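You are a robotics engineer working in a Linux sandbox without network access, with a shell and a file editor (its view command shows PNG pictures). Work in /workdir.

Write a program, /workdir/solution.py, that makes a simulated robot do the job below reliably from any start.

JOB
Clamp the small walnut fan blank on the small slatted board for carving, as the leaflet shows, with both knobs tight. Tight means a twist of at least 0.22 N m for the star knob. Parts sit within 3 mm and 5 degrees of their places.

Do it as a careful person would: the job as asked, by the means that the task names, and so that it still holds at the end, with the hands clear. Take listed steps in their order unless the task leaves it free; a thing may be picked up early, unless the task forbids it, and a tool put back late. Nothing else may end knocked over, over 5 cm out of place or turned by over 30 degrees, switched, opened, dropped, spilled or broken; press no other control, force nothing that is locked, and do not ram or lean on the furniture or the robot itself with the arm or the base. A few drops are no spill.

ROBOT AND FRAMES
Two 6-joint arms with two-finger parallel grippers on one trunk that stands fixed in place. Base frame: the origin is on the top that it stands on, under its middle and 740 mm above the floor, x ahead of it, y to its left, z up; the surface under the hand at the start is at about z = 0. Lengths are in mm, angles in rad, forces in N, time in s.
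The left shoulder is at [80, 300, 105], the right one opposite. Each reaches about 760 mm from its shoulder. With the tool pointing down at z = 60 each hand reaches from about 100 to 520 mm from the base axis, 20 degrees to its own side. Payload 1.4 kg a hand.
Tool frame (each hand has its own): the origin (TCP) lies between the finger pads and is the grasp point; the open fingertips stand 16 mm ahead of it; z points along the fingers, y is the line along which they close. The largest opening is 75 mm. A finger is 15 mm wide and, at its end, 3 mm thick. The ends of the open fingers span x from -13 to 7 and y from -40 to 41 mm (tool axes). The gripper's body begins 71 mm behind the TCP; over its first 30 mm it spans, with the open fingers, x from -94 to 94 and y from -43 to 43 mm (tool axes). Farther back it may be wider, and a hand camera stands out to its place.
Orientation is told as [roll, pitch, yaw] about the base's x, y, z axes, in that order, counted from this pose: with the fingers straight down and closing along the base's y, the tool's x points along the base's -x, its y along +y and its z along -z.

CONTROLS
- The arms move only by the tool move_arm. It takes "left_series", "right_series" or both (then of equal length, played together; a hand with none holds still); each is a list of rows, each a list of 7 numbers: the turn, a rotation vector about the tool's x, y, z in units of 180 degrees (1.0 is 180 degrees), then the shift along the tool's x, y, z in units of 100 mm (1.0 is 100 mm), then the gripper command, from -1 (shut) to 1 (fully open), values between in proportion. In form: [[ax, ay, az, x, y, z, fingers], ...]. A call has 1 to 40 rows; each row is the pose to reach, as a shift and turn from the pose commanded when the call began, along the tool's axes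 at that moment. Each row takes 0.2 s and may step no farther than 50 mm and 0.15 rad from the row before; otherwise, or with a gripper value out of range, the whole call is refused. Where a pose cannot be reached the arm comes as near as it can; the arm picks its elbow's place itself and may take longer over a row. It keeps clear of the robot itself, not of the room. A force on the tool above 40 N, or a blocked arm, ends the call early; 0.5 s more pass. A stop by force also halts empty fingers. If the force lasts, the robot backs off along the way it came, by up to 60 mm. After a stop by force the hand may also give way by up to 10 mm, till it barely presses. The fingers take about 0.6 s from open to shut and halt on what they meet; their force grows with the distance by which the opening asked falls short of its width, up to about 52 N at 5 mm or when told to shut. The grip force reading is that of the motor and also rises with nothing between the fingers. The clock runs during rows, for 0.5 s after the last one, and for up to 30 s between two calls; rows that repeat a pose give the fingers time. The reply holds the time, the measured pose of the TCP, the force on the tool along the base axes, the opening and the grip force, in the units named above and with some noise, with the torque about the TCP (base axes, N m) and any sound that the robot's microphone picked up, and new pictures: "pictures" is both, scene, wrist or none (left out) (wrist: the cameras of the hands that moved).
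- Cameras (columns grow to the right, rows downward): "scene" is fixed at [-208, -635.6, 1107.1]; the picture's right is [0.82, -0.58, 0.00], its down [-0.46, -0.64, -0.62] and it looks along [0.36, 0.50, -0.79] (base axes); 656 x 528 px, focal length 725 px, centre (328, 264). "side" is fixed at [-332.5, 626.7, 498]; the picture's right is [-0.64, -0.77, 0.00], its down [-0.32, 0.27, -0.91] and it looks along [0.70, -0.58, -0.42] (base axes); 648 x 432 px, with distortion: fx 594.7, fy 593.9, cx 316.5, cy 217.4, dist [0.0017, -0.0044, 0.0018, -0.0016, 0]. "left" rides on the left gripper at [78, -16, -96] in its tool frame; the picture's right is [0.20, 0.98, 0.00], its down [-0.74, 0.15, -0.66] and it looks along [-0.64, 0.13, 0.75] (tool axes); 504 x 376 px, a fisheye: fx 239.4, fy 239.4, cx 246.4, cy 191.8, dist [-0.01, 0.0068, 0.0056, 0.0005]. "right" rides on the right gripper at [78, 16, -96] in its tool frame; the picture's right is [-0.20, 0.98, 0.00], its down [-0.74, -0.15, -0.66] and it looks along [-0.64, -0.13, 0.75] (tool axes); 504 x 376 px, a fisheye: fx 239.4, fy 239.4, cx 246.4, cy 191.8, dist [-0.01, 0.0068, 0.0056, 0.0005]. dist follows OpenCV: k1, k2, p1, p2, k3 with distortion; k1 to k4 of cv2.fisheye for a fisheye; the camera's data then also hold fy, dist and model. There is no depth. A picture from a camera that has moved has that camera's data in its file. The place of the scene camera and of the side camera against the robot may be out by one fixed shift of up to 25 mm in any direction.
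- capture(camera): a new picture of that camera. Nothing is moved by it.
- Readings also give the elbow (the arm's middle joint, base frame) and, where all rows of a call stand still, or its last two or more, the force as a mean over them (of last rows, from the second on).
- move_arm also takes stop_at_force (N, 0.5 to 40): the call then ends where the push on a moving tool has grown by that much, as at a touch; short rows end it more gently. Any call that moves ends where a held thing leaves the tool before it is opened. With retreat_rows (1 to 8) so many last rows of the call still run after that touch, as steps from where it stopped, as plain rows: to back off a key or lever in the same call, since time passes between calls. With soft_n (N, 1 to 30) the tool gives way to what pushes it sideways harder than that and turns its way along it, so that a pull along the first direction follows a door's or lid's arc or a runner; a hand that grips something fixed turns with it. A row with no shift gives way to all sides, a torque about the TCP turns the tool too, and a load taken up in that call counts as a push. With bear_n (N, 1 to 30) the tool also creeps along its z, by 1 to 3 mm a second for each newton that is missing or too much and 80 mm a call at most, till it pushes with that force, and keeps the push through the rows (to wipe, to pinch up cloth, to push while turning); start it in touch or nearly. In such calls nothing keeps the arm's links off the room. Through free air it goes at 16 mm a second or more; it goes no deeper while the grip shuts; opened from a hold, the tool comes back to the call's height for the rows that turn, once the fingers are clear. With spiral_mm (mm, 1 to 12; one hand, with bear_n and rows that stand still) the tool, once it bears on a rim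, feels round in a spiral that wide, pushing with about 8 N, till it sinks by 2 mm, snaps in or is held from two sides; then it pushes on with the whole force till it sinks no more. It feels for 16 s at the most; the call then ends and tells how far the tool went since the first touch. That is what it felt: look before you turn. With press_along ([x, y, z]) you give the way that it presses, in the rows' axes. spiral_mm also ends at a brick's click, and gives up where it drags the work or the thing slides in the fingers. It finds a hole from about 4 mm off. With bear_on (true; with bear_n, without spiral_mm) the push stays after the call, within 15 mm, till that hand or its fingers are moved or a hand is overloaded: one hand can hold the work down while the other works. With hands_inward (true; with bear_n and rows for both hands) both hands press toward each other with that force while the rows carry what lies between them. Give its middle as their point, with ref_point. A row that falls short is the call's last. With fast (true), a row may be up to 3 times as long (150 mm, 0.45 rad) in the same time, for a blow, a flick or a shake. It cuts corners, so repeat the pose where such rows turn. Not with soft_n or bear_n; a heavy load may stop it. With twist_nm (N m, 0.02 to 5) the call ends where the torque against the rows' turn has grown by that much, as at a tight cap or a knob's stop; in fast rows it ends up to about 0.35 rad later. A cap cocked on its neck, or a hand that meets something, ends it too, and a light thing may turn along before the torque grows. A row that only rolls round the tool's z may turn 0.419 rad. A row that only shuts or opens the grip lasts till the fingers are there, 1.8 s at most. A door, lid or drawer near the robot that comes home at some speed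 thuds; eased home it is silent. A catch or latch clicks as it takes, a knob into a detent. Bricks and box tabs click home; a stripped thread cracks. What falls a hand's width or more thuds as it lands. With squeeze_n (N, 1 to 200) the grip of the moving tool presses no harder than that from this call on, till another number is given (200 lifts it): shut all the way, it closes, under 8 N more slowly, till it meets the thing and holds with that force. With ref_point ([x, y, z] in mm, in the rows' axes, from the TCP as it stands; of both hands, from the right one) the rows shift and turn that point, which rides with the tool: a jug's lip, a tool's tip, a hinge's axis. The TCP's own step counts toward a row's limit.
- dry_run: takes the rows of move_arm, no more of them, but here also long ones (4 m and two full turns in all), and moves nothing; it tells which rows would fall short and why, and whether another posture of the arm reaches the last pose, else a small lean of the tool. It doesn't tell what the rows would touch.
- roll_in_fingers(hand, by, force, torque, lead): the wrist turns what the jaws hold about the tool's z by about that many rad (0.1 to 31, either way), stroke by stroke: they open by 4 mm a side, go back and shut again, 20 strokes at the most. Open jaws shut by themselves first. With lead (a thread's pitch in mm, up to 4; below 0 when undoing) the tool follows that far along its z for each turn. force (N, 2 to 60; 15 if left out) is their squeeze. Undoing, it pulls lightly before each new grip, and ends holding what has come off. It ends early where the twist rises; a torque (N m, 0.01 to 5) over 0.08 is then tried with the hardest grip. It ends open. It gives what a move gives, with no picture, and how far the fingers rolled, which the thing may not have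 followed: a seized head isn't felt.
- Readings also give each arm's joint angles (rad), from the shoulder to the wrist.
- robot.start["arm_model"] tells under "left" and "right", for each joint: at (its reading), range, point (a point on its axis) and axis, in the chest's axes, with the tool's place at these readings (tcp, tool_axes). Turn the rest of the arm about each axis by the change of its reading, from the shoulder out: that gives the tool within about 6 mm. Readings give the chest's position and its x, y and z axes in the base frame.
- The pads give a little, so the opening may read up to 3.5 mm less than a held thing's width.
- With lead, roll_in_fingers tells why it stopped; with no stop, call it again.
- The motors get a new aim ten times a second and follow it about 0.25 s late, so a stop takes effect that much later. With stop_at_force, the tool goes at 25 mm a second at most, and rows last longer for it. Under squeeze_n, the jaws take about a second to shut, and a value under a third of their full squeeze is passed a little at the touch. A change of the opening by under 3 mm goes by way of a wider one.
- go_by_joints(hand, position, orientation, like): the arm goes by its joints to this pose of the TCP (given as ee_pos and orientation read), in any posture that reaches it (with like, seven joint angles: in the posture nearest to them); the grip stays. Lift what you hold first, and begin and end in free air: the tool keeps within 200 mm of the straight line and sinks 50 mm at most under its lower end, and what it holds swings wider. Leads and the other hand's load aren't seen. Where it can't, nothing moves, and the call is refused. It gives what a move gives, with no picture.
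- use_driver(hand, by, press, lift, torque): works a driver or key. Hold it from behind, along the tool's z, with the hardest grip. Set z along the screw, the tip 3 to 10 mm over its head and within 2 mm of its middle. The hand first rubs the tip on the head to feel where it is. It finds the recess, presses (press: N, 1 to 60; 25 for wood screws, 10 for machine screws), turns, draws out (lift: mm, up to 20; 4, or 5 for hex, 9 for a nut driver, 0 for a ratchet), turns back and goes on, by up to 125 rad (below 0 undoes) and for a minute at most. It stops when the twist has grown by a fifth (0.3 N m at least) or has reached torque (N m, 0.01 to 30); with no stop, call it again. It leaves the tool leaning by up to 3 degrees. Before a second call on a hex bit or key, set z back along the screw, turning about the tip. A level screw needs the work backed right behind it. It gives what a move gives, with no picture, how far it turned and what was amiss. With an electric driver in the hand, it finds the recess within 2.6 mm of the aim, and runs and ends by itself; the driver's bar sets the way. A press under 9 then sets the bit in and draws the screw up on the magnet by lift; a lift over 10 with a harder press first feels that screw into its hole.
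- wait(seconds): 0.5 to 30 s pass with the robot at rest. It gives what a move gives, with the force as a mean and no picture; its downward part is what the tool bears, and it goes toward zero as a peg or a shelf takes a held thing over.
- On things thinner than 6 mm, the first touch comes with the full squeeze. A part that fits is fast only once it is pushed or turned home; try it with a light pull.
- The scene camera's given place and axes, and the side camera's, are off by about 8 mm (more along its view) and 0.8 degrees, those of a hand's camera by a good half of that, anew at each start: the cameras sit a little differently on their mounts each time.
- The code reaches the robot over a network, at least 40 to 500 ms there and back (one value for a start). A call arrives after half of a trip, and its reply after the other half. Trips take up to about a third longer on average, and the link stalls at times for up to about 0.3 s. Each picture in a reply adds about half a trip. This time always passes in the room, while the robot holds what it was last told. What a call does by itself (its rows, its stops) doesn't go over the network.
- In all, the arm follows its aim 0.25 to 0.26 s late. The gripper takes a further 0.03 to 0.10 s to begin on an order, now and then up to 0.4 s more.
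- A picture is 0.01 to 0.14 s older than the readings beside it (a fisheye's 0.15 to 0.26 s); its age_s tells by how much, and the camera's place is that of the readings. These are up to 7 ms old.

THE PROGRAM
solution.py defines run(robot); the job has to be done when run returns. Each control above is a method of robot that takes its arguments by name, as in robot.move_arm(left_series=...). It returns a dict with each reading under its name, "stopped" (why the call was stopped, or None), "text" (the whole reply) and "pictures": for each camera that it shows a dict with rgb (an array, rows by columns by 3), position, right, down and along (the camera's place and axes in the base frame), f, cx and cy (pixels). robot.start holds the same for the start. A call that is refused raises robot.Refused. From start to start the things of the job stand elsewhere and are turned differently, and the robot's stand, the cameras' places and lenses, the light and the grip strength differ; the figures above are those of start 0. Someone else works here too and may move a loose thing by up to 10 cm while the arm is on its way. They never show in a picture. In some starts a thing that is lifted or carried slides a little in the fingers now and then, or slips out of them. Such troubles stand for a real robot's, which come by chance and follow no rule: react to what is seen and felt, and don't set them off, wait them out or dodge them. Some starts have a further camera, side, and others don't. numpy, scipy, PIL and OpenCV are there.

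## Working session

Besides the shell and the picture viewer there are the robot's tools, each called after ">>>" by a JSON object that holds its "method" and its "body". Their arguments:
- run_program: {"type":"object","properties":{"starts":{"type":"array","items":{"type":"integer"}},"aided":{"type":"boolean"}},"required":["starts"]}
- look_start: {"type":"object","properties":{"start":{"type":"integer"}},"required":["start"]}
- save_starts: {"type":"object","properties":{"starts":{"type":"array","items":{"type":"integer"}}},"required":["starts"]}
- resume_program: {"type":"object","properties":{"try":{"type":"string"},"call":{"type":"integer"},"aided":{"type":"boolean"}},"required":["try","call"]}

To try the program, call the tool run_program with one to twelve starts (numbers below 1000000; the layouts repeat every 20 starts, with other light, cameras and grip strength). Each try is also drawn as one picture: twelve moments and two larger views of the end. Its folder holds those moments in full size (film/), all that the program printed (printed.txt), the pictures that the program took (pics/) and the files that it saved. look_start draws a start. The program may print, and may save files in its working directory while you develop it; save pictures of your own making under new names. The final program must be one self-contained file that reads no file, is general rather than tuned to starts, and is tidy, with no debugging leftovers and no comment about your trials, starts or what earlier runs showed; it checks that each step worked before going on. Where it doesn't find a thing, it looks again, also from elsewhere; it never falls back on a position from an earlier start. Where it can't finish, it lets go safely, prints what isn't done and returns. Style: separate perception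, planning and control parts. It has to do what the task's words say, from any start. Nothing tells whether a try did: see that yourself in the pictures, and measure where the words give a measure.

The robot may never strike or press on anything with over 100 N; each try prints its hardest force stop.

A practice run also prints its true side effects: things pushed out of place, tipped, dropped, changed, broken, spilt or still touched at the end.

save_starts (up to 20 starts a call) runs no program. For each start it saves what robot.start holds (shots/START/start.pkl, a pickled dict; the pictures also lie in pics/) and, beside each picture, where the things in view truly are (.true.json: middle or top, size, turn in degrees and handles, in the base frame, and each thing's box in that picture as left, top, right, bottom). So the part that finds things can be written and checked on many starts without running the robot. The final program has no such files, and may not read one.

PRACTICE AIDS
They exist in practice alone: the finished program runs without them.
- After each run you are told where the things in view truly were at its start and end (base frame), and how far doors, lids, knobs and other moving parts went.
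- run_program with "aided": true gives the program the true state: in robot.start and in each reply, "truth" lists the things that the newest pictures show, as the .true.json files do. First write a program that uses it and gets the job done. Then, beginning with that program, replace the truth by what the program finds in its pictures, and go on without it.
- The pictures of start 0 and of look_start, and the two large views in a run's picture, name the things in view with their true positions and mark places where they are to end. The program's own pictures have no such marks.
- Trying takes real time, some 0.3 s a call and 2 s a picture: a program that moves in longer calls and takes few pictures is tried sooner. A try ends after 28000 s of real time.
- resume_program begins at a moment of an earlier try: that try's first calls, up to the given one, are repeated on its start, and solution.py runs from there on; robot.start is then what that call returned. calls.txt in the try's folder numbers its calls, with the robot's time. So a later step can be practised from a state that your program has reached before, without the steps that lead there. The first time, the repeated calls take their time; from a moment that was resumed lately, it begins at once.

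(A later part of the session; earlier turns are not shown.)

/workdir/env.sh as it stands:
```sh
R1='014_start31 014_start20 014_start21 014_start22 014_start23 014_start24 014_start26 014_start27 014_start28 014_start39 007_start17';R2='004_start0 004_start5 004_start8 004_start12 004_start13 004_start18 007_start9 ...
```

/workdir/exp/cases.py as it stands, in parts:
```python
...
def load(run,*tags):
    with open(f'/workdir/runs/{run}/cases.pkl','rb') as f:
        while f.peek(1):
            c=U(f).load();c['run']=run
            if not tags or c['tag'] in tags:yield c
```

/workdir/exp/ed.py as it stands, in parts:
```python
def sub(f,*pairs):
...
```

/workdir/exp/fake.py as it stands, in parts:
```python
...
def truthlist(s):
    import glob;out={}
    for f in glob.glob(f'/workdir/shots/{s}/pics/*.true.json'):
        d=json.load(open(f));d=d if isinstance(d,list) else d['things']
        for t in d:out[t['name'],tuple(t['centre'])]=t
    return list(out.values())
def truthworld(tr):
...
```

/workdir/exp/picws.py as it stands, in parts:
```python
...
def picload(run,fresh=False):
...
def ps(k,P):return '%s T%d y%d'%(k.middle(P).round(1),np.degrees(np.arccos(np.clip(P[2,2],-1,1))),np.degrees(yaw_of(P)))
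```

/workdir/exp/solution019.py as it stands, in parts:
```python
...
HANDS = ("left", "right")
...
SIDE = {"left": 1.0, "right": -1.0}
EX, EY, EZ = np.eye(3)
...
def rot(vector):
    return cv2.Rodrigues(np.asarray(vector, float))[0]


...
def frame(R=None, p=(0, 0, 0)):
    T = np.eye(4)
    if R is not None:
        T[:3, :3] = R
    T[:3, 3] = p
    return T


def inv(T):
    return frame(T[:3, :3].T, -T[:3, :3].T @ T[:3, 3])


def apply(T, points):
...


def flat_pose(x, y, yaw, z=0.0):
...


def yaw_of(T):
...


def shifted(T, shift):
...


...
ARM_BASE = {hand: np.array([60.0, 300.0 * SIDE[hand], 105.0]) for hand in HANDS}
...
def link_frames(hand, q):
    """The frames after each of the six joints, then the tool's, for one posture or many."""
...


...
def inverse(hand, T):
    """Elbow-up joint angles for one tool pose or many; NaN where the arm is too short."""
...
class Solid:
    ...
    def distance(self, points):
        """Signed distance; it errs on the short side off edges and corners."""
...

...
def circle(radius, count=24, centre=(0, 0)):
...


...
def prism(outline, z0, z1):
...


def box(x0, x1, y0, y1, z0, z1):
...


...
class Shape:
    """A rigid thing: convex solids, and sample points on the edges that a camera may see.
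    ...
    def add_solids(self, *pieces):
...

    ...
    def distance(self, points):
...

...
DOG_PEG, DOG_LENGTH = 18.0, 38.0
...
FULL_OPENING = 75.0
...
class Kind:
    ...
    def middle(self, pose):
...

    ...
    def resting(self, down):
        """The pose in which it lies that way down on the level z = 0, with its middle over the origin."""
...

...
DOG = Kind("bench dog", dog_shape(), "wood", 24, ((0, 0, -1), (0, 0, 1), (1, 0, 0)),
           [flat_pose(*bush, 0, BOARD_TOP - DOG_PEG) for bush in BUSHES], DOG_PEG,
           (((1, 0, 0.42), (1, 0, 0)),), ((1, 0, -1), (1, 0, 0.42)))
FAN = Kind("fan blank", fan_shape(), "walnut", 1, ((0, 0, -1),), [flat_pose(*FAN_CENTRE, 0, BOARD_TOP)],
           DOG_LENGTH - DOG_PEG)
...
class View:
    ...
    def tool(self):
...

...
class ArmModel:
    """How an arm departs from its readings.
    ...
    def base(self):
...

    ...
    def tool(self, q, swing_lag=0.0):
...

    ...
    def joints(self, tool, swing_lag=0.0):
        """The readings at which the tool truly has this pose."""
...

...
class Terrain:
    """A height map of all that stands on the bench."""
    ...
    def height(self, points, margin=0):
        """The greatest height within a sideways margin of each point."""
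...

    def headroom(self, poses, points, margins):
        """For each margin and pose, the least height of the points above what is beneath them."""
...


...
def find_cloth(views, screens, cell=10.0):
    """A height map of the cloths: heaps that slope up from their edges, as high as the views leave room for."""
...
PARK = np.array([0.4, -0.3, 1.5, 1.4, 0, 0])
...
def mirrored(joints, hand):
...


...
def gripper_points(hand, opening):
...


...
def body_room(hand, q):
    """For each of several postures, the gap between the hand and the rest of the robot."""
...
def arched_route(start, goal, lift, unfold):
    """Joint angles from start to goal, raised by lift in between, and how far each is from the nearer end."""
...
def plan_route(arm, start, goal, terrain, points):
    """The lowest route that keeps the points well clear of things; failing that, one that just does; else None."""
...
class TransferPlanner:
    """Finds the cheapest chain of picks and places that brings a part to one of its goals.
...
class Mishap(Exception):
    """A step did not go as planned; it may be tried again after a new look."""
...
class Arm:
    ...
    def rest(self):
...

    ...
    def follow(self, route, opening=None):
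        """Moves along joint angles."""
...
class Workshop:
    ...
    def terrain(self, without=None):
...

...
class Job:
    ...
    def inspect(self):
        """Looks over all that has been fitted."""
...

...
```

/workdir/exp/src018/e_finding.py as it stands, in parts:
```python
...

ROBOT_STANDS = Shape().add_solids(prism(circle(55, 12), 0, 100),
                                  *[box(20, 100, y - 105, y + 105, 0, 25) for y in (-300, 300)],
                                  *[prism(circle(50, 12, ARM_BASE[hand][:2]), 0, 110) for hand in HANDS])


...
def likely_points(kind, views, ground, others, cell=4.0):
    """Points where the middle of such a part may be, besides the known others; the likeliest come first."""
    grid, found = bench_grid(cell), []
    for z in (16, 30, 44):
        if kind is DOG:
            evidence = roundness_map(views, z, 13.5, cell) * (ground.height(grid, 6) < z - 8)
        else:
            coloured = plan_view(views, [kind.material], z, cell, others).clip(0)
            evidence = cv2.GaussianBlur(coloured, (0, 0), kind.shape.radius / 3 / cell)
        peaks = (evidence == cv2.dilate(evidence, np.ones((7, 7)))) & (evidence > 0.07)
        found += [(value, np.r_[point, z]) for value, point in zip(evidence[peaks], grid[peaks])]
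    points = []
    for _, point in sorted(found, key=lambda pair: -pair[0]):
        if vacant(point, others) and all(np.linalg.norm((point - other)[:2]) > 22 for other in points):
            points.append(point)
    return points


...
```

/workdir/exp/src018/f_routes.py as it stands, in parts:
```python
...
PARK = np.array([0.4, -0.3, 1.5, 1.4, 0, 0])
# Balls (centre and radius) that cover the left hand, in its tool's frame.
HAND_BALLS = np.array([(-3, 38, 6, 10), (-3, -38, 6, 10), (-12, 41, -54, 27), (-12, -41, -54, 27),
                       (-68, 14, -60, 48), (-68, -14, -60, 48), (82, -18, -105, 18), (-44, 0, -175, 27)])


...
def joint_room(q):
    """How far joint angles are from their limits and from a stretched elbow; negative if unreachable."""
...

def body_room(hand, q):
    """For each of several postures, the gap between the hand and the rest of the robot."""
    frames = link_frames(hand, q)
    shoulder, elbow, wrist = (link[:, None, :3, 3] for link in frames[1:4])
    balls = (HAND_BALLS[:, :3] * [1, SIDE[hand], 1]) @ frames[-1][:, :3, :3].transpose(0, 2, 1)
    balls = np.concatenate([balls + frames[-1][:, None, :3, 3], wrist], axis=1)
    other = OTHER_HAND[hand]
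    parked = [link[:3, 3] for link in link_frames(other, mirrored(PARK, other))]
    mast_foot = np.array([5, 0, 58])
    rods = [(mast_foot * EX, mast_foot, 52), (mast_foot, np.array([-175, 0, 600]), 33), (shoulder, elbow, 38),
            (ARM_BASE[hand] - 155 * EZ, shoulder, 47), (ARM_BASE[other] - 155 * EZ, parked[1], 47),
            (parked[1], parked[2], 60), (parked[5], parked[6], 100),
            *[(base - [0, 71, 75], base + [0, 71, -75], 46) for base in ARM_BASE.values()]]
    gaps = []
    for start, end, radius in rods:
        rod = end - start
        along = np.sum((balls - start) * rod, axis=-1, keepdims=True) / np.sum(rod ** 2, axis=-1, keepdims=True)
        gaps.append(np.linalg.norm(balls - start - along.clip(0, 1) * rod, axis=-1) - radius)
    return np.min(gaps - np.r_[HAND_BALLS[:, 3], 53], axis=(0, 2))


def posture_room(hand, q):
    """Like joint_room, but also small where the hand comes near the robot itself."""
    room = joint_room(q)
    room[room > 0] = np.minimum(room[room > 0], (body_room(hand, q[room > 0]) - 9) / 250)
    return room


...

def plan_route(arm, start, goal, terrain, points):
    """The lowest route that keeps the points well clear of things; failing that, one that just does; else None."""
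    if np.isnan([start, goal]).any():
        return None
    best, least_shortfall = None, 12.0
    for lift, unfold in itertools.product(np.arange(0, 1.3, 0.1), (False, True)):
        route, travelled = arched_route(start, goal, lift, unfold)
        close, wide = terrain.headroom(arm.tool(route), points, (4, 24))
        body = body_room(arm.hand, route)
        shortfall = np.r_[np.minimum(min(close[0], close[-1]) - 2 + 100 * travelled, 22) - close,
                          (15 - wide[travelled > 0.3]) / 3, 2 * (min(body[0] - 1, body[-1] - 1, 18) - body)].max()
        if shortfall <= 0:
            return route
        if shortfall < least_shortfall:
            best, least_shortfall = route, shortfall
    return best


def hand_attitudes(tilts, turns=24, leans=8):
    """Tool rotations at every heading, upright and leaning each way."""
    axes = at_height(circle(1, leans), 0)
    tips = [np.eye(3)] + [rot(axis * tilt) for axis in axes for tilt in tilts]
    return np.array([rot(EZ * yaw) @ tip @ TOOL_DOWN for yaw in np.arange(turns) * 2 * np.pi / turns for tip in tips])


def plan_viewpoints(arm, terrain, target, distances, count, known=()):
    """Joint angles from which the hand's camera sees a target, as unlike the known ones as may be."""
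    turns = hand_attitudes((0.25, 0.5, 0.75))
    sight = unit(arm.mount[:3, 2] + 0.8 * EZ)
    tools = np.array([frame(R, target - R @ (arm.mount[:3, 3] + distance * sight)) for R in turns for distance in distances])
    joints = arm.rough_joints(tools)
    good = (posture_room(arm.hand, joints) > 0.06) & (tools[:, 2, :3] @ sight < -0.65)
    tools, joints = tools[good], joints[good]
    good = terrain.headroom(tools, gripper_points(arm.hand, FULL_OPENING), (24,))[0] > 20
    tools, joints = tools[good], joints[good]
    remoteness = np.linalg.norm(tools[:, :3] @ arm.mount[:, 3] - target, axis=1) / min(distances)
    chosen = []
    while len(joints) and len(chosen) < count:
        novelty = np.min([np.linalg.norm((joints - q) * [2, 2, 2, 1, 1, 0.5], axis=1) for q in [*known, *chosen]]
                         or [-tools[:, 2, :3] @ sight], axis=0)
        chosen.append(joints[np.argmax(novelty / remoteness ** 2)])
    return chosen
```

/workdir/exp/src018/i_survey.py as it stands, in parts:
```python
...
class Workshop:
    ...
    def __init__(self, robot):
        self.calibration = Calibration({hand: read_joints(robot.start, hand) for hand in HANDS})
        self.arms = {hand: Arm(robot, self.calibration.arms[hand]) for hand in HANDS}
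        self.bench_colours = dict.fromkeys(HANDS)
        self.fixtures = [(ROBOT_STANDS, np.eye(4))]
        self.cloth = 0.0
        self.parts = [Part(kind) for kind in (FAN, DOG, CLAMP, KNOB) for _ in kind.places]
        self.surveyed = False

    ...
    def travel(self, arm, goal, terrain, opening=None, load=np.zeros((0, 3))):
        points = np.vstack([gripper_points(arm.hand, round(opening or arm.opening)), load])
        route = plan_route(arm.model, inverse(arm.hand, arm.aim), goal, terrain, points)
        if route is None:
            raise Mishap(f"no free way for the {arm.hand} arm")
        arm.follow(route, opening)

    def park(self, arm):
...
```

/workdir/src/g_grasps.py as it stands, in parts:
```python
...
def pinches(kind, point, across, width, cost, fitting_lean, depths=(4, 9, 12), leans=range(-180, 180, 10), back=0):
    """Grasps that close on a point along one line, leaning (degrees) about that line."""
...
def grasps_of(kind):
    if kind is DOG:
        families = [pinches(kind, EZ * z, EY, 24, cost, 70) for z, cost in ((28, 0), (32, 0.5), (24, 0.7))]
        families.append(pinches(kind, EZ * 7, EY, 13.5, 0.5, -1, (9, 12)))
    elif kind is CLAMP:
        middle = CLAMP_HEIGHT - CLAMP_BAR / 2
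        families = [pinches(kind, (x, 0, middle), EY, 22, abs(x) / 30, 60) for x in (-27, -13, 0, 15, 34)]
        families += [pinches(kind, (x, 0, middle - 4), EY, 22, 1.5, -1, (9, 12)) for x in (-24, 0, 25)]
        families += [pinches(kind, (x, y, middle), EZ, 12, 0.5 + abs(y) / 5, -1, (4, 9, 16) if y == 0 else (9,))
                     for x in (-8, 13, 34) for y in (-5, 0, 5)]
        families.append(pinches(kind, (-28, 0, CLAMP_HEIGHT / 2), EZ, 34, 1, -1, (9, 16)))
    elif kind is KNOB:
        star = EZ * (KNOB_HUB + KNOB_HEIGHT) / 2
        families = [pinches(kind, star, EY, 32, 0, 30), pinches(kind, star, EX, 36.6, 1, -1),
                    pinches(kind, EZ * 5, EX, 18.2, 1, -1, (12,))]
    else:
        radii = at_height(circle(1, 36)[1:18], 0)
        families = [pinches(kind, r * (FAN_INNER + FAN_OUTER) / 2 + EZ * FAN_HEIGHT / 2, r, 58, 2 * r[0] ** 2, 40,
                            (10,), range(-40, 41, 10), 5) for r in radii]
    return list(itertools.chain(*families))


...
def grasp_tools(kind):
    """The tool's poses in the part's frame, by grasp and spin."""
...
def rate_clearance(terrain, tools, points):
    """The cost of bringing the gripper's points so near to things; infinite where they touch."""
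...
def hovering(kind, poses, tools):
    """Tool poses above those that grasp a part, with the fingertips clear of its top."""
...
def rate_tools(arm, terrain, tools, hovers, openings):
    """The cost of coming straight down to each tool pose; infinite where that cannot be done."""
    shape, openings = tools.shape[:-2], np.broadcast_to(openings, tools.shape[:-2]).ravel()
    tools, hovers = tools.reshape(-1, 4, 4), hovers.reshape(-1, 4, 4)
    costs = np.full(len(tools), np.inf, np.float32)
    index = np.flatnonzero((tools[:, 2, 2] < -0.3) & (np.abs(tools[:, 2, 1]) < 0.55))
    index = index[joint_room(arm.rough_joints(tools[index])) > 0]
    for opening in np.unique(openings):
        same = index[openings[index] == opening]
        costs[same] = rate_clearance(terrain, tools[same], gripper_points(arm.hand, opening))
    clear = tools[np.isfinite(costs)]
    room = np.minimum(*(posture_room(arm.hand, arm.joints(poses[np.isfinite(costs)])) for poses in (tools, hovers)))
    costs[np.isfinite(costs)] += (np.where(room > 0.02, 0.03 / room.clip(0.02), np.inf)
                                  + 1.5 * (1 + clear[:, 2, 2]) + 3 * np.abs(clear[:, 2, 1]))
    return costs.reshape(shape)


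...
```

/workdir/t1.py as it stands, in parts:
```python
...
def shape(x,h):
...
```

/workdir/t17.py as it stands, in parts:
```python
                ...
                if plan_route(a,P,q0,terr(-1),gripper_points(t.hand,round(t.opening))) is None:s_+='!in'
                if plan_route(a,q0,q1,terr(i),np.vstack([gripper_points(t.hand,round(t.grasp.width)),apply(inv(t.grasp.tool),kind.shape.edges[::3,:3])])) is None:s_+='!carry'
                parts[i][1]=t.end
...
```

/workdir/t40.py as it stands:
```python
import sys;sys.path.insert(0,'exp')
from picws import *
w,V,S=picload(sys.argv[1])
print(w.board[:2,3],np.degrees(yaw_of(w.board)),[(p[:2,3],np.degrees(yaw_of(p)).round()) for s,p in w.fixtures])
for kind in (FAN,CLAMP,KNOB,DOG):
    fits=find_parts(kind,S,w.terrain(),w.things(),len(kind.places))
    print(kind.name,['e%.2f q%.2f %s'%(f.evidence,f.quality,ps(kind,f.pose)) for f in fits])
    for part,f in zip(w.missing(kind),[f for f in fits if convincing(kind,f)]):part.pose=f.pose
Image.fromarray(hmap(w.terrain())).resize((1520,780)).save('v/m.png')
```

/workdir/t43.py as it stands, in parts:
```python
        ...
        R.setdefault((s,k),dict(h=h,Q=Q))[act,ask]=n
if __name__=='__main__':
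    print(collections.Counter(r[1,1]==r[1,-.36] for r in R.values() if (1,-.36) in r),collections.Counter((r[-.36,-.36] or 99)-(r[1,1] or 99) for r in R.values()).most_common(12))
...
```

```bash
cd /workdir && cat > t45.py <<'EOF'
import sys;sys.path.insert(0,'exp')
from picws import *
w,V,S=picload('019_start102')
for v in V[-7:]:print(v.i,v.hand,v.joints,v.tool[:3,3].round(),body_room(v.hand,v.joints[None]))
v=V[-1];a=w.calibration.arms['right'];t=w.terrain();P=mirrored(PARK,'right')
for lift,unf in ((0,0),(.3,0),(.6,0),(.6,1),(1.2,1)):
    r,tr=arched_route(v.joints,P,lift,unf)
    print(lift,unf,t.headroom(a.tool(r),gripper_points('right',75),(4,24)).min(1),body_room('right',r).min())
print(plan_route(a,v.joints,P,t,gripper_points('right',75)) is None)
EOF
. ./env.sh; python3 t45.py
```

```text
663 left [-1.16 -0.6   2.43  1.13 -0.41  1.2 ] [213. 205. 115.] [35.1]
670 right [ 2.25 -0.29  2.25  1.33  0.4  -1.07] [  73. -128.  115.] [41.93]
673 right [ 1.3   0.1   1.76  1.45 -0.11 -0.53] [ 138. -101.  124.] [49.53]
676 right [ 0.1  -0.04  2.3   1.37 -0.58  0.75] [ 166. -175.  102.] [34.79]
679 right [ 1.12 -0.74  2.31  1.27 -0.03  1.68] [  98. -146.  124.] [36.66]
683 right [ 2.44 -0.66  2.43  0.87  0.22 -1.78] [-34. -95. 118.] [60.1]
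686 right [2.42 0.26 1.61 1.37 0.42 0.39] [-86. -81. 117.] [30.06]
0 0 [5.99 1.31] -66.92405962843841
0.3 0 [83.19 20.88] -60.86528743332563
0.6 0 [83.19 20.88] -7.8936421441546685
0.6 1 [83.19 20.88] -12.549906039738488
1.2 1 [83.19 20.88] -10.169168546312235
True
```

```bash
cd /workdir && cat exp/ed.py && PYTHONPATH=exp python3 - <<'EOF'
from ed import sub
sub('src/f_routes.py','''# Balls (centre and radius) that cover the left hand, in its tool's frame.
HAND_BALLS = np.array([(-3, 38, 6, 10), (-3, -38, 6, 10), (-12, 41, -54, 27), (-12, -41, -54, 27),
                       (-68, 14, -60, 48), (-68, -14, -60, 48), (82, -18, -105, 18), (-44, 0, -175, 27)])
''','''# Balls that cover the shut left hand: the centre in the tool's frame, the radius, and the way it goes as the hand opens.
HAND_BALLS = np.array([(x, y * side, z, radius, way * side) for side in (1, -1) for x, y, z, radius, way in
                       ((-4, 0, -1, 10, 1), (-4, 5, -33, 13, 1), (-6, 16, -64, 13, 1), (-14, 19, -75, 24, 0), (-81, 19, -58, 43, 0))]
                      + [(85, -19, -104, 17, 0), (-35, 0, -175, 27, 0)])
''')
sub('src/f_routes.py','''def body_room(hand, q):''','''def body_room(hand, q, opening):''')
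sub('src/f_routes.py','''    balls = (HAND_BALLS[:, :3] * [1, SIDE[hand], 1]) @ frames[-1][:, :3, :3].transpose(0, 2, 1)
    balls = np.concatenate([balls + frames[-1][:, None, :3, 3], wrist], axis=1)
''','''    balls = (HAND_BALLS[:, :3] + np.reshape(opening, (-1, 1, 1)) / 2 * HAND_BALLS[:, 4:] * EY) * [1, SIDE[hand], 1]
    balls = np.concatenate([balls @ frames[-1][:, :3, :3].transpose(0, 2, 1) + frames[-1][:, None, :3, 3], wrist], axis=1)
''')
sub('src/f_routes.py','''    mast_foot = np.array([5, 0, 58])
    rods = [(mast_foot * EX, mast_foot, 52), (mast_foot, np.array([-175, 0, 600]), 33), (shoulder, elbow, 38),
            (ARM_BASE[hand] - 155 * EZ, shoulder, 47), (ARM_BASE[other] - 155 * EZ, parked[1], 47),
            (parked[1], parked[2], 60), (parked[5], parked[6], 100),
            *[(base - [0, 71, 75], base + [0, 71, -75], 46) for base in ARM_BASE.values()]]
''','''    mast_foot = np.array([5, 0, 50])
    rods = [(mast_foot * EX, mast_foot, 50), (mast_foot, np.array([-150, 0, 600]), 30), (shoulder, elbow, 39),
            (ARM_BASE[hand] - 155 * EZ, shoulder, 49), (ARM_BASE[other] - 155 * EZ, parked[1], 49),
            (parked[1], parked[2], 60), (parked[5], parked[6], 100),
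            *[(base - [0, 70, 60], base + [0, 70, -60], 46) for base in ARM_BASE.values()]]
''')
sub('src/f_routes.py','''np.r_[HAND_BALLS[:, 3], 53], axis=(0, 2))


def posture_room(hand, q):
    """Like joint_room, but also small where the hand comes near the robot itself."""
    room = joint_room(q)
    room[room > 0] = np.minimum(room[room > 0], (body_room(hand, q[room > 0]) - 9) / 250)
    return room
''','''np.r_[HAND_BALLS[:, 3], 63], axis=(0, 2))
''')
sub('src/f_routes.py','''def plan_route(arm, start, goal, terrain, points):
    """The lowest route that keeps the points well clear of things; failing that, one that just does; else None."""
    if np.isnan([start, goal]).any():
        return None
''','''def plan_route(arm, terrain, opening, load, start, goal):
    """The lowest route that keeps hand and load well clear of things; failing that, one that just does; else None."""
    if np.isnan([start, goal]).any():
        return None
    points = np.vstack([gripper_points(arm.hand, round(opening)), load])
''')
sub('src/f_routes.py','''        body = body_room(arm.hand, route)''','''        body = body_room(arm.hand, route, opening)''')
sub('src/f_routes.py','''body[-1] - 1, 18) - body)].max()''','''body[-1] - 1, 24) - body)].max()''')
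sub('src/f_routes.py','''    return best


def hand_attitudes''','''    return best


def plan_detour(plan, start, goal, trail):
    """A route that goes back along a trail of earlier postures only as far as it must; else None."""
    way = np.array([start])
    for stop in reversed(trail):
        if (back := plan(way[-1], stop)) is not None:
            way = np.vstack([way, back[1:]])
            if (rest := plan(stop, goal)) is not None:
                return np.vstack([way, rest[1:]])
    return None


def hand_attitudes''')
sub('src/f_routes.py','''    good = (posture_room(arm.hand, joints) > 0.06) & (tools[:, 2, :3] @ sight < -0.65)
    tools, joints = tools[good], joints[good]
    good = terrain.headroom(tools, gripper_points(arm.hand, FULL_OPENING), (24,))[0] > 20
''','''    good = (joint_room(joints) > 0.06) & (abs(joints[:, 0]) < 1.6) & (tools[:, 2, :3] @ sight < -0.65)
    tools, joints = tools[good], joints[good]
    good = ((terrain.headroom(tools, gripper_points(arm.hand, FULL_OPENING), (24,))[0] > 20)
            & (body_room(arm.hand, joints, FULL_OPENING) > 28))
''')
sub('src/g_grasps.py','''    clear = tools[np.isfinite(costs)]
    room = np.minimum(*(posture_room(arm.hand, arm.joints(poses[np.isfinite(costs)])) for poses in (tools, hovers)))
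    costs[np.isfinite(costs)] += (np.where(room > 0.02, 0.03 / room.clip(0.02), np.inf)
                                  + 1.5 * (1 + clear[:, 2, 2]) + 3 * np.abs(clear[:, 2, 1]))
''','''    clear = np.isfinite(costs)
    postures = [arm.joints(poses[clear]) for poses in (tools, hovers)]
    room = np.minimum(*map(joint_room, postures))
    body = np.minimum(*(body_room(arm.hand, np.nan_to_num(q), openings[clear]) for q in postures))
    costs[clear] += (np.where((room > 0.02) & (body > 5), 0.03 / room.clip(0.02) + (16 / body.clip(5)) ** 2, np.inf)
                     + 1.5 * (1 + tools[clear, 2, 2]) + 3 * np.abs(tools[clear, 2, 1]))
''')
sub('src/i_survey.py','''        points = np.vstack([gripper_points(arm.hand, round(opening or arm.opening)), load])
        route = plan_route(arm.model, inverse(arm.hand, arm.aim), goal, terrain, points)
        if route is None:
            raise Mishap(f"no free way for the {arm.hand} arm")
        arm.follow(route, opening)
''','''        plan = partial(plan_route, arm.model, terrain, opening or arm.opening, load)
        start, trail = inverse(arm.hand, arm.aim), self.trails[arm.hand]
        route = plan(start, goal)
        if route is None:
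            route = plan_detour(plan, start, goal, [mirrored(PARK, arm.hand), *trail[-8:], mirrored(PARK, arm.hand)])
        if route is None:
            raise Mishap(f"no free way for the {arm.hand} arm")
        trail.append(start)
        arm.follow(route, opening)
''')
sub('src/i_survey.py','''        self.bench_colours = dict.fromkeys(HANDS)
''','''        self.trails = {hand: [] for hand in HANDS}
        self.bench_colours = dict.fromkeys(HANDS)
''')
sub('src/e_finding.py','''ROBOT_STANDS = Shape().add_solids(prism(circle(55, 12), 0, 100),
                                  *[box(20, 100, y - 105, y + 105, 0, 25) for y in (-300, 300)],
                                  *[prism(circle(50, 12, ARM_BASE[hand][:2]), 0, 110) for hand in HANDS])
''','''ROBOT_STANDS = Shape().add_solids(prism(circle(48, 12), 0, 100),
                                  *[prism(circle(36, 12, base[:2]), 0, 110) for base in ARM_BASE.values()])
''')
sub('src/e_finding.py','''            evidence = cv2.GaussianBlur(coloured, (0, 0), kind.shape.radius / 3 / cell)
''','''            spot, around = (cv2.GaussianBlur(coloured, (0, 0), k * kind.shape.radius / cell) for k in (0.33, 1.2))
            evidence = spot - 1.5 * around
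''')
EOF
python3 build.py; . ./env.sh; python3 t40.py 019_start102; grep -n "posture_room\|plan_route\|body_room" -r exp/*.py t17.py t35.py | grep -v solution019 | cut -c1-100; cat t19.py; cat env.sh
```

```text
def sub(f,*pairs):
    p='/workdir/'+(f if '/' in f else 'src/'+f);s=open(p).read()
    for a,b in zip(pairs[::2],pairs[1::2]):
        if isinstance(a,tuple):
            i=s.index(a[0]);j=s.index(a[1],i+1) if a[1] else len(s);s=s[:i]+b+s[j:]
        else:
            assert s.count(a)==1,(s.count(a),a);s=s.replace(a,b)
    open(p,'w').write(s)
built ok
[359.87 128.28] -86.62928663035962 [(array([0., 0.]), np.float64(0.0)), (array([499.46,  85.66]), np.float64(-96.0)), (array([364.95, 428.23]), np.float64(-94.0)), (array([ 339.28, -155.67]), np.float64(-90.0))]
fan blank ['e0.56 q0.68 [429.2 478.8  18.8] T0 y166']
clamp ['e0.64 q0.83 [ 282.9 -186.5   24.9] T0 y90', 'e0.63 q0.82 [ 213.3 -217.5    7.9] T18 y-95']
star knob ['e0.59 q0.80 [ 349.6 -191.4   21.1] T0 y0', 'e0.52 q0.70 [214.  -53.5  13.1] T0 y33', 'e0.23 q0.54 [648.4 518.9  14.2] T61 y126']
bench dog ['e0.43 q0.66 [273.6 538.7  27. ] T0 y-2', 'e0.41 q0.59 [207.8 374.6  19. ] T0 y2', 'e0.32 q0.46 [ 314.9 -264.6   19. ] T180 y-179', 'e0.24 q0.48 [204.3 478.   16.9] T39 y-132']
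exp/e5.py:3:from f_routes import joint_room,body_room
exp/e5.py:19:        if n<20 or body_room(h,Q[:1])[0]<15 or body_room(h,Q[:13]).min()<0:continue
exp/e5.py:21:        if body_room(h,Q[:8]).min()>12:C.append((h,Q))
t17.py:20:                if plan_route(a,P,q0,terr(-1),gripper_points(t.hand,round(t.opening))) is 
t17.py:21:                if plan_route(a,q0,q1,terr(i),np.vstack([gripper_points(t.hand,round(t.gra
t17.py:23:                if plan_route(a,q1,P,terr(-1),gripper_points(t.hand,round(t.opening))) is 
"ranks of true parts among likely points, and identify results"
import sys;sys.path.insert(0,'exp')
from ws import *
for r in sys.argv[1:]:
    w,V,S,tr=load(r);w.cloth=find_cloth(S,w.fixtures[:2]);out=[];t0=time.time();rec=[]
    for kind in (FAN,CLAMP,KNOB,DOG):
        T=[t for k,t in tr if k is kind];g=w.terrain()
        if kind is DOG:
            pts=[p for p in likely_points(kind,S,g) if vacant(p,w.things())]
            for n,p in enumerate(pts[:14]):
                f=identify(kind,p,S,g,w.things())
                if f:
                    e=min(np.linalg.norm(apply(f.pose,kind.shape.centre)-t['centre']) for t in T);rec.append((p,f,e))
            out.append('ranks'+str([next((n for n,p in enumerate(pts) if np.linalg.norm((p-t['centre'])[:2])<18),None) for t in T]))
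            out.append('true'+str([round(f.quality*100) for _,f,e in rec if e<6])+' false'+str(sorted([round(f.quality*100) for _,f,e in rec if e>25])[-3:]))
            pickle.dump((rec,[(k.name,p.pose) for p in w.parts for k in [p.kind]]),open(f'v/dog_{r}.pkl','wb'));break
        P=find_parts(kind,S,g,w.things(),len(T))
        for part,p in zip([p for p in w.parts if p.kind is kind],P):part.pose=p
        out.append(kind.name.split()[-1][:2]+str([round(min([np.linalg.norm(apply(p,kind.shape.centre)-t['centre']) for p in P]+[99])) for t in T]))
    print(r,*out,'%.0fs'%(time.time()-t0),flush=True)
R1='014_start31 014_start20 014_start21 014_start22 014_start23 014_start24 014_start26 014_start27 014_start28 014_start39 007_start17';R2='004_start0 004_start5 004_start8 004_start12 004_start13 004_start18 007_start9 012_start0 012_start5 012_start9 012_start18';export OMP_NUM_THREADS=1 OPENBLAS_NUM_THREADS=1;both(){ python3 $1 $R1 > v/a.txt 2>&1 & python3 $1 $R2 > v/b.txt 2>&1; wait; cat v/a.txt v/b.txt; }
```

```bash
cd /workdir && PYTHONPATH=exp python3 - <<'EOF'
from ed import sub
sub('src/i_survey.py','[mirrored(PARK, arm.hand), *trail[-8:], mirrored(PARK, arm.hand)]','[mirrored(PARK, arm.hand), *trail[-6:]]')
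sub('./t17.py','plan_route(a,P,q0,terr(-1),gripper_points(t.hand,round(t.opening)))','plan_route(a,terr(-1),t.opening,np.zeros((0,3)),P,q0)',
 'plan_route(a,q0,q1,terr(i),np.vstack([gripper_points(t.hand,round(t.grasp.width)),apply(inv(t.grasp.tool),kind.shape.edges[::3,:3])]))','plan_route(a,terr(i),t.grasp.width,apply(inv(t.grasp.tool),kind.shape.edges[::3,:3]),q0,q1)',
 'plan_route(a,q1,P,terr(-1),gripper_points(t.hand,round(t.opening)))','plan_route(a,terr(-1),t.opening,np.zeros((0,3)),q1,P)')
EOF
cat > t46.py <<'EOF'
"Monte Carlo: parts moved by up to 100 mm; is there a pick?"
import sys;sys.path.insert(0,'exp')
from picws import *
f='v/cloth0.pkl'
if not os.path.exists(f):w,V,S,tr=load('012_start0');pickle.dump(find_cloth(S,w.fixtures[:2]),open(f,'wb'));del V,S
cloth=pickle.load(open(f,'rb'))
rng=np.random.default_rng(int(sys.argv[1]));res=[]
for s in map(int,sys.argv[2:]):
    T=truthlist(s);B,fix,parts=truthworld(T);c=next(t['centre'] for t in T if t['name']=='green t-shirt')
    cl=ndimage.shift(cloth,(np.array(c[:2])-[408,-460])/2,order=0)
    arms={h:ArmModel(h) for h in HANDS}
    for a in arms.values():a.values[6:12]=rng.normal(size=6)*a.SPREAD[6:12]
    for i,(kind,p0) in enumerate(parts):
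        things=fix+[(k.shape,p) for j,(k,p) in enumerate(parts) if j!=i];terr=Terrain(things,cl)
        for n in range(4 if kind is DOG else 2):
            d=rot(EZ*rng.uniform(0,6.28))@EX;m=kind.middle(p0)*[1,1,0]
            down=(1,0,0) if kind is DOG else kind.downs[0] if rng.random()<.6 else kind.downs[rng.integers(len(kind.downs))]
            base=flat_pose(0,0,rng.uniform(0,6.28) if kind is not FAN else yaw_of(p0)+rng.normal()*.3)@kind.resting(down)
            for dist in np.arange(rng.uniform(50,120),0,-2):
                P=shifted(base,m+d*dist);E=apply(P,kind.shape.edges[:,:3]);lv=terr.height(kind.middle(P)) if kind is not FAN else np.median(terr.height(E))
                if lv<10 and (E[:,2]+lv-terr.height(E)).min()>-1:break
            else:continue
            P=shifted(P,EZ*lv);pl=TransferPlanner(arms,terr,kind,P,[B@p for p in kind.places])
            res.append((s,kind.name,P,pl.picking.min(),min(k.shape.distance(apply(inv(p),kind.middle(P))) for j,(k,p) in enumerate(parts) if j!=i)))
            if res[-1][3]>8:print(s,kind.name,ps(kind,P),'%.1f'%res[-1][3],'neighbour %.0f'%res[-1][4],flush=True)
print(len(res),{k:(sum(r[1]==k for r in res),sum(r[1]==k and np.isinf(r[3]) for r in res)) for k in {r[1] for r in res}})
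pickle.dump(res,open(f'v/mc{sys.argv[1]}.pkl','wb'))
EOF
. ./env.sh; python3 -c "
import sys;sys.argv=['',0];exec(open('t46.py').read())"; time (python3 t46.py 1 0 1 2 3 4 5 6 7 8 9 > v/a.txt 2>&1 & python3 t46.py 2 10 11 12 13 14 15 16 17 18 19 > v/b.txt 2>&1; wait); cat v/a.txt v/b.txt
```

```text
0 {}
0 bench dog [247. 168.  12.] T89 y100 inf neighbour 34
0 bench dog [127.6 310.1  12. ] T89 y-80 inf neighbour 120
1 bench dog [502.9 175.6  12. ] T89 y-111 12.0 neighbour 204
2 bench dog [109.4 333.1  12. ] T89 y139 inf neighbour 163
2 bench dog [122.8 310.6  12. ] T89 y103 inf neighbour 176
2 bench dog [206.4 456.4  12. ] T89 y27 inf neighbour 14
2 bench dog [244.9 536.5  12. ] T89 y-101 11.3 neighbour 16
3 star knob [ 125.8 -357.6   13.1] T0 y-79 inf neighbour 106
5 bench dog [247.4 134.8  12. ] T89 y103 inf neighbour 81
5 bench dog [231.1 110.1  12. ] T89 y-157 inf neighbour 13
6 bench dog [120.9 279.1  12. ] T89 y-48 inf neighbour 107
7 bench dog [197.3 106.3  12. ] T89 y-15 11.6 neighbour 13
7 bench dog [470.5 194.1  12. ] T89 y-100 11.1 neighbour 52
7 bench dog [446.1 159.6  20. ] T89 y128 11.8 neighbour 15
7 clamp [ 128.9 -318.    16.9] T179 y-79 inf neighbour 129
8 bench dog [309.7 304.6  20. ] T89 y-89 11.4 neighbour 62
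8 bench dog [305.4 313.7  20. ] T89 y-65 inf neighbour 71
8 bench dog [292.  205.6  20. ] T89 y16 10.9 neighbour 102
8 bench dog [244.1 114.5  12. ] T89 y95 inf neighbour 135
9 bench dog [318.7 175.   20. ] T89 y-87 inf neighbour 29
9 bench dog [150.7 236.7  12. ] T89 y-104 14.2 neighbour 71
211 {'bench dog': (115, np.int64(11)), 'clamp': (40, np.int64(1)), 'fan blank': (16, np.int64(0)), 'star knob': (40, np.int64(1))}
10 star knob [ 242.6 -182.3   14.2] T61 y20 13.2 neighbour 41
11 bench dog [239.9 347.5  12. ] T89 y15 inf neighbour 13
12 bench dog [319.2 601.8  12. ] T89 y168 inf neighbour 20
12 bench dog [328.8 524.8  20. ] T89 y124 inf neighbour 9
13 bench dog [239.6  56.7  12. ] T89 y123 11.6 neighbour 70
14 bench dog [247.2 167.6  12. ] T89 y88 12.8 neighbour 101
14 star knob [ 126.4 -264.    14.2] T61 y-89 inf neighbour 107
15 bench dog [101.7 260.6  12. ] T89 y120 inf neighbour 232
16 bench dog [134.4 291.3  12. ] T89 y-68 11.3 neighbour 51
16 bench dog [179.  257.6  12. ] T89 y-30 inf neighbour 13
16 bench dog [172.1 321.5  12. ] T89 y-25 inf neighbour 34
16 star knob [ 228.3 -311.1   16.4] T89 y143 inf neighbour 53
17 clamp [ 139.  -284.     7.9] T18 y-163 inf neighbour 141
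18 bench dog [454.3 278.5  20. ] T89 y74 11.3 neighbour 14
19 star knob [ 348.9 -386.8   22.2] T61 y-127 12.7 neighbour 63
19 star knob [ 114.7 -306.    13.1] T0 y171 inf neighbour 180
19 star knob [ 131.2 -343.8   13.1] T180 y-102 inf neighbour 156
210 {'bench dog': (115, np.int64(6)), 'star knob': (40, np.int64(4)), 'clamp': (36, np.int64(1)), 'fan blank': (19, np.int64(0))}
real	1m58.464s
user	3m47.936s
sys	0m3.552s
```

```bash
cd /workdir && PYTHONPATH=exp python3 - <<'EOF'
from ed import sub
sub('src/g_grasps.py','''        families.append(pinches(kind, EZ * 7, EY, 13.5, 0.5, -1, (9, 12)))
''','''        families += [pinches(kind, EZ * 7, EY, 13.5, 0.5, -1, (9, 12)),
                     pinches(kind, EZ * DOG_LENGTH / 2, EZ, DOG_LENGTH, 1.5, -1, (7, 9), (0,))]
''')
EOF
cat > t47.py <<'EOF'
"re-plan the hard Monte Carlo cases"
import sys;sys.path.insert(0,'exp')
from picws import *
import g_grasps
cloth=pickle.load(open('v/cloth0.pkl','rb'))
R=[r for k in (1,2) for r in pickle.load(open(f'v/mc{k}.pkl','rb')) if r[3]>8]+[(2,'bench dog',flat_pose(112.5,319,np.radians(-169))@DOG.resting((1,0,0)),np.inf,99)]
def world(s,name,P):
    T=truthlist(s);B,fix,parts=truthworld(T);c=next(t['centre'] for t in T if t['name']=='green t-shirt');kind=next(k for k in KINDS.values() if k.name==name)
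    return kind,B,Terrain(fix,ndimage.shift(cloth,(np.array(c[:2])-[408,-460])/2,order=0))
arms={h:ArmModel(h) for h in HANDS}
if __name__=='__main__':
  for s,name,P,c0,nb in R:
    kind,B,terr=world(s,name,P)
    pl=TransferPlanner(arms,terr,kind,P,[B@p for p in kind.places]);o=''
    if pl.picking.min()>8:
        h=HANDS[int(P[1,3]<0)];tools=(P@grasp_tools(kind)).reshape(-1,4,4);op=np.repeat([g.width+11 for g in grasps_of(kind)],kind.folds).clip(0,75)
        cl=np.full(len(tools),np.inf)
        for x in np.unique(op):cl[op==x]=rate_clearance(terr,tools[op==x],gripper_points(h,x))
        k=np.isfinite(cl)&(tools[:,2,2]<-.3)&(abs(tools[:,2,1])<.55);q=arms[h].joints(tools);k&=joint_room(q)>.02;o='clear %d reach %d'%(np.isfinite(cl).sum(),k.sum())
        if k.any():
            b=body_room(h,q[k],op[k]);qh=arms[h].joints(hovering(kind,P,tools[k]));bh=np.where(joint_room(qh)>.02,body_room(h,np.nan_to_num(qh),op[k]),-99);o+=' body %.0f with hover %.0f'%(b.max(),np.minimum(b,bh).max())
        print(s,name,ps(kind,P),'%.1f -> %.1f'%(c0,pl.picking.min()),o)
EOF
. ./env.sh; python3 t47.py
```

```text
0 bench dog [247. 168.  12.] T89 y100 inf -> 11.8 clear 0 reach 0
0 bench dog [127.6 310.1  12. ] T89 y-80 inf -> inf clear 64 reach 64 body -10 with hover -14
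1 bench dog [502.9 175.6  12. ] T89 y-111 12.0 -> 12.0 clear 0 reach 0
2 bench dog [109.4 333.1  12. ] T89 y139 inf -> inf clear 26 reach 26 body -8 with hover -12
2 bench dog [122.8 310.6  12. ] T89 y103 inf -> inf clear 26 reach 26 body -8 with hover -12
3 star knob [ 125.8 -357.6   13.1] T0 y-79 inf -> inf clear 262 reach 198 body -2 with hover -2
5 bench dog [247.4 134.8  12. ] T89 y103 inf -> inf clear 0 reach 0
6 bench dog [120.9 279.1  12. ] T89 y-48 inf -> inf clear 63 reach 55 body -12 with hover -12
7 clamp [ 128.9 -318.    16.9] T179 y-79 inf -> inf clear 12 reach 12 body -4 with hover -4
8 bench dog [305.4 313.7  20. ] T89 y-65 inf -> inf clear 0 reach 0
10 star knob [ 242.6 -182.3   14.2] T61 y20 13.2 -> 12.6 clear 0 reach 0
13 bench dog [239.6  56.7  12. ] T89 y123 11.6 -> 11.5 clear 0 reach 0
14 star knob [ 126.4 -264.    14.2] T61 y-89 inf -> inf clear 56 reach 50 body 7 with hover 5
15 bench dog [101.7 260.6  12. ] T89 y120 inf -> inf clear 72 reach 68 body -17 with hover -17
16 bench dog [134.4 291.3  12. ] T89 y-68 11.3 -> inf clear 98 reach 94 body 7 with hover 3
16 star knob [ 228.3 -311.1   16.4] T89 y143 inf -> inf clear 6 reach 2 body -4 with hover -4
19 star knob [ 348.9 -386.8   22.2] T61 y-127 12.7 -> 12.7 clear 0 reach 0
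19 star knob [ 114.7 -306.    13.1] T0 y171 inf -> inf clear 70 reach 56 body -14 with hover -18
19 star knob [ 131.2 -343.8   13.1] T180 y-102 inf -> inf clear 76 reach 76 body 4 with hover 4
2 bench dog [112.5 319.   12. ] T89 y-169 inf -> inf clear 74 reach 74 body -4 with hover -4
```

```bash
cd /workdir && cat > t48.py <<'EOF'
from t47 import *
import inspect,f_routes
src=inspect.getsource(body_room).replace('def body_room','def body_all').replace('return np.min(gaps - np.r_[HAND_BALLS[:, 3], 63], axis=(0, 2))','return gaps - np.r_[HAND_BALLS[:, 3], 63]');exec(src)
print([l[:3,3].round() for l in link_frames('left',PARK)])
for s,name,P,c0,nb in R:
    kind,B,terr=world(s,name,P)
    if kind.middle(P)[0]>140:continue
    for h in HANDS:
        tools=(P@grasp_tools(kind)).reshape(-1,4,4);op=np.repeat([g.width+11 for g in grasps_of(kind)],kind.folds).clip(0,75)
        cl=np.full(len(tools),np.inf)
        for x in np.unique(op):cl[op==x]=rate_clearance(terr,tools[op==x],gripper_points(h,x))
        k=np.isfinite(cl)&(tools[:,2,2]<-.3)&(abs(tools[:,2,1])<.55);q=arms[h].joints(tools);k&=joint_room(q)>.02;o='clear %d reach %d'%(np.isfinite(cl).sum(),k.sum())
        if k.any():
            b=body_all(h,q[k],op[k]);i=b.min((0,2)).argmax();o+=' body %.0f pair %s z %s w %d'%(b[:,i].min(),[int(x) for x in np.unravel_index(b[:,i].argmin(),b[:,i].shape)],tools[k][i][:3,2],op[k][i])
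        print(s,name[-4:],ps(kind,P),h[0],o)
EOF
. ./env.sh; python3 t48.py
```

```text
[array([ 60., 300., 105.]), array([ 78., 308., 105.]), array([  7., 277., 357.]), array([197., 358., 502.]), array([232., 373., 438.]), array([232., 373., 438.]), array([276., 391., 273.])]
0  dog [127.6 310.1  12. ] T89 y-80 l clear 64 reach 64 body -10 pair [3, 5] z [-0.3   0.3  -0.91] w 35
0  dog [127.6 310.1  12. ] T89 y-80 r clear 64 reach 0
2  dog [109.4 333.1  12. ] T89 y139 l clear 26 reach 26 body -8 pair [3, 5] z [-0.53  0.15 -0.84] w 24
2  dog [109.4 333.1  12. ] T89 y139 r clear 26 reach 0
2  dog [122.8 310.6  12. ] T89 y103 l clear 26 reach 26 body -8 pair [3, 5] z [-0.33  0.43 -0.84] w 24
2  dog [122.8 310.6  12. ] T89 y103 r clear 27 reach 0
3 knob [ 125.8 -357.6   13.1] T0 y-79 l clear 258 reach 0
3 knob [ 125.8 -357.6   13.1] T0 y-79 r clear 262 reach 198 body -2 pair [2, 10] z [-0.32  0.38 -0.87] w 47
6  dog [120.9 279.1  12. ] T89 y-48 l clear 63 reach 55 body -12 pair [2, 10] z [-0.41  0.09 -0.91] w 35
6  dog [120.9 279.1  12. ] T89 y-48 r clear 95 reach 8 body -37 pair [5, 9] z [-0.51  0.57 -0.64] w 35
7 lamp [ 128.9 -318.    16.9] T179 y-79 l clear 12 reach 0
7 lamp [ 128.9 -318.    16.9] T179 y-79 r clear 12 reach 12 body -4 pair [8, 1] z [-0.09  0.49 -0.87] w 33
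14 knob [ 126.4 -264.    14.2] T61 y-89 l clear 40 reach 8 body 4 pair [5, 6] z [-0.25 -0.39 -0.89] w 43
14 knob [ 126.4 -264.    14.2] T61 y-89 r clear 56 reach 50 body 7 pair [3, 0] z [-0.41 -0.33 -0.85] w 43
15  dog [101.7 260.6  12. ] T89 y120 l clear 72 reach 68 body -17 pair [2, 10] z [-0.45  0.32 -0.84] w 24
15  dog [101.7 260.6  12. ] T89 y120 r clear 82 reach 4 body -35 pair [5, 9] z [-0.39  0.66 -0.64] w 24
16  dog [134.4 291.3  12. ] T89 y-68 l clear 98 reach 94 body 7 pair [3, 5] z [-0.35  0.23 -0.91] w 35
16  dog [134.4 291.3  12. ] T89 y-68 r clear 104 reach 4 body -43 pair [5, 9] z [-0.29  0.71 -0.64] w 35
17 lamp [ 139.  -284.     7.9] T18 y-163 l clear 103 reach 0
17 lamp [ 139.  -284.     7.9] T18 y-163 r clear 95 reach 68 body 6 pair [2, 10] z [-0.5  -0.15 -0.85] w 33
19 knob [ 114.7 -306.    13.1] T0 y171 l clear 70 reach 0
19 knob [ 114.7 -306.    13.1] T0 y171 r clear 70 reach 56 body -14 pair [3, 0] z [-0.39  0.31 -0.87] w 47
19 knob [ 131.2 -343.8   13.1] T180 y-102 l clear 76 reach 0
19 knob [ 131.2 -343.8   13.1] T180 y-102 r clear 76 reach 76 body 4 pair [8, 1] z [-0.2   0.61 -0.77] w 29
2  dog [112.5 319.   12. ] T89 y-169 l clear 74 reach 74 body -4 pair [2, 10] z [-0.53  0.12 -0.84] w 24
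2  dog [112.5 319.   12. ] T89 y-169 r clear 82 reach 0
```

```bash
cd /workdir; cat > t49.py <<'EOF'
"moves of things while nothing is gripped"
import pickle,glob,numpy as np,sys
for r in sorted(glob.glob('runs/0*/log.pkl')):
    if not any(r[5:].startswith(p) for p in sys.argv[1:]):continue
    L=pickle.load(open(r,'rb'));last={};out=[];grips=[]
    for i,(n,k,o) in enumerate(L):
        for h in ('left','right'):
            if o.get(h+'_gripper_force',0)>20:grips.append((i,np.array(o[h+'_ee_pos'])))
        if 't' in o:t=o['t']
        for x in o.get('truth') or []:
            if 'tilt' not in x or x['centre'][2]<-20 :continue
            c=np.array(x['centre']);seen=last.setdefault(x['name'],[])
            if seen and min(np.linalg.norm(c-s) for s in seen)>8 and t>20 and not any(np.linalg.norm(g-c)<75 for j,g in grips) and not any(j>i-3 for j,g in grips):
                s=min(seen,key=lambda s:np.linalg.norm(c-s));out.append('t%d %s %s->%s T%d d%d'%(t,x['name'].split()[-1],s.round().astype(int).tolist(),c.round().astype(int).tolist(),x['tilt'],np.linalg.norm(c-s)))
            if not seen or min(np.linalg.norm(c-s) for s in seen)>2:seen.append(c)
    print(r[5:-8],*out,sep=' | ') if out else print(r[5:-8].split('start')[1],end=' ')
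EOF
python3 t49.py 004 007 012 016 017 018
```

```text
0 12 004_start13 | t155 dog [218, 213, 19]->[156, 186, 12] T90 d67
004_start18 | t138 dog [247, 356, 19]->[229, 415, 12] T90 d62
004_start5 | t175 dog [217, 131, 19]->[133, 107, 12] T90 d87
8 17 9 0 18 5 9 40 016_start41 | t414 knob [466, -66, 13]->[536, -60, 13] T0 d70
42 016_start43 | t185 dog [207, 17, 19]->[212, -68, 12] T79 d85
016_start44 | t153 dog [223, 3, 19]->[191, 43, 12] T90 d51
46 47 48 017_start45 | t252 dog [171, 218, 12]->[233, 287, 12] T90 d92
49 50 51 52 53 60 63 54 55 56 57 58 59 62 72 
```

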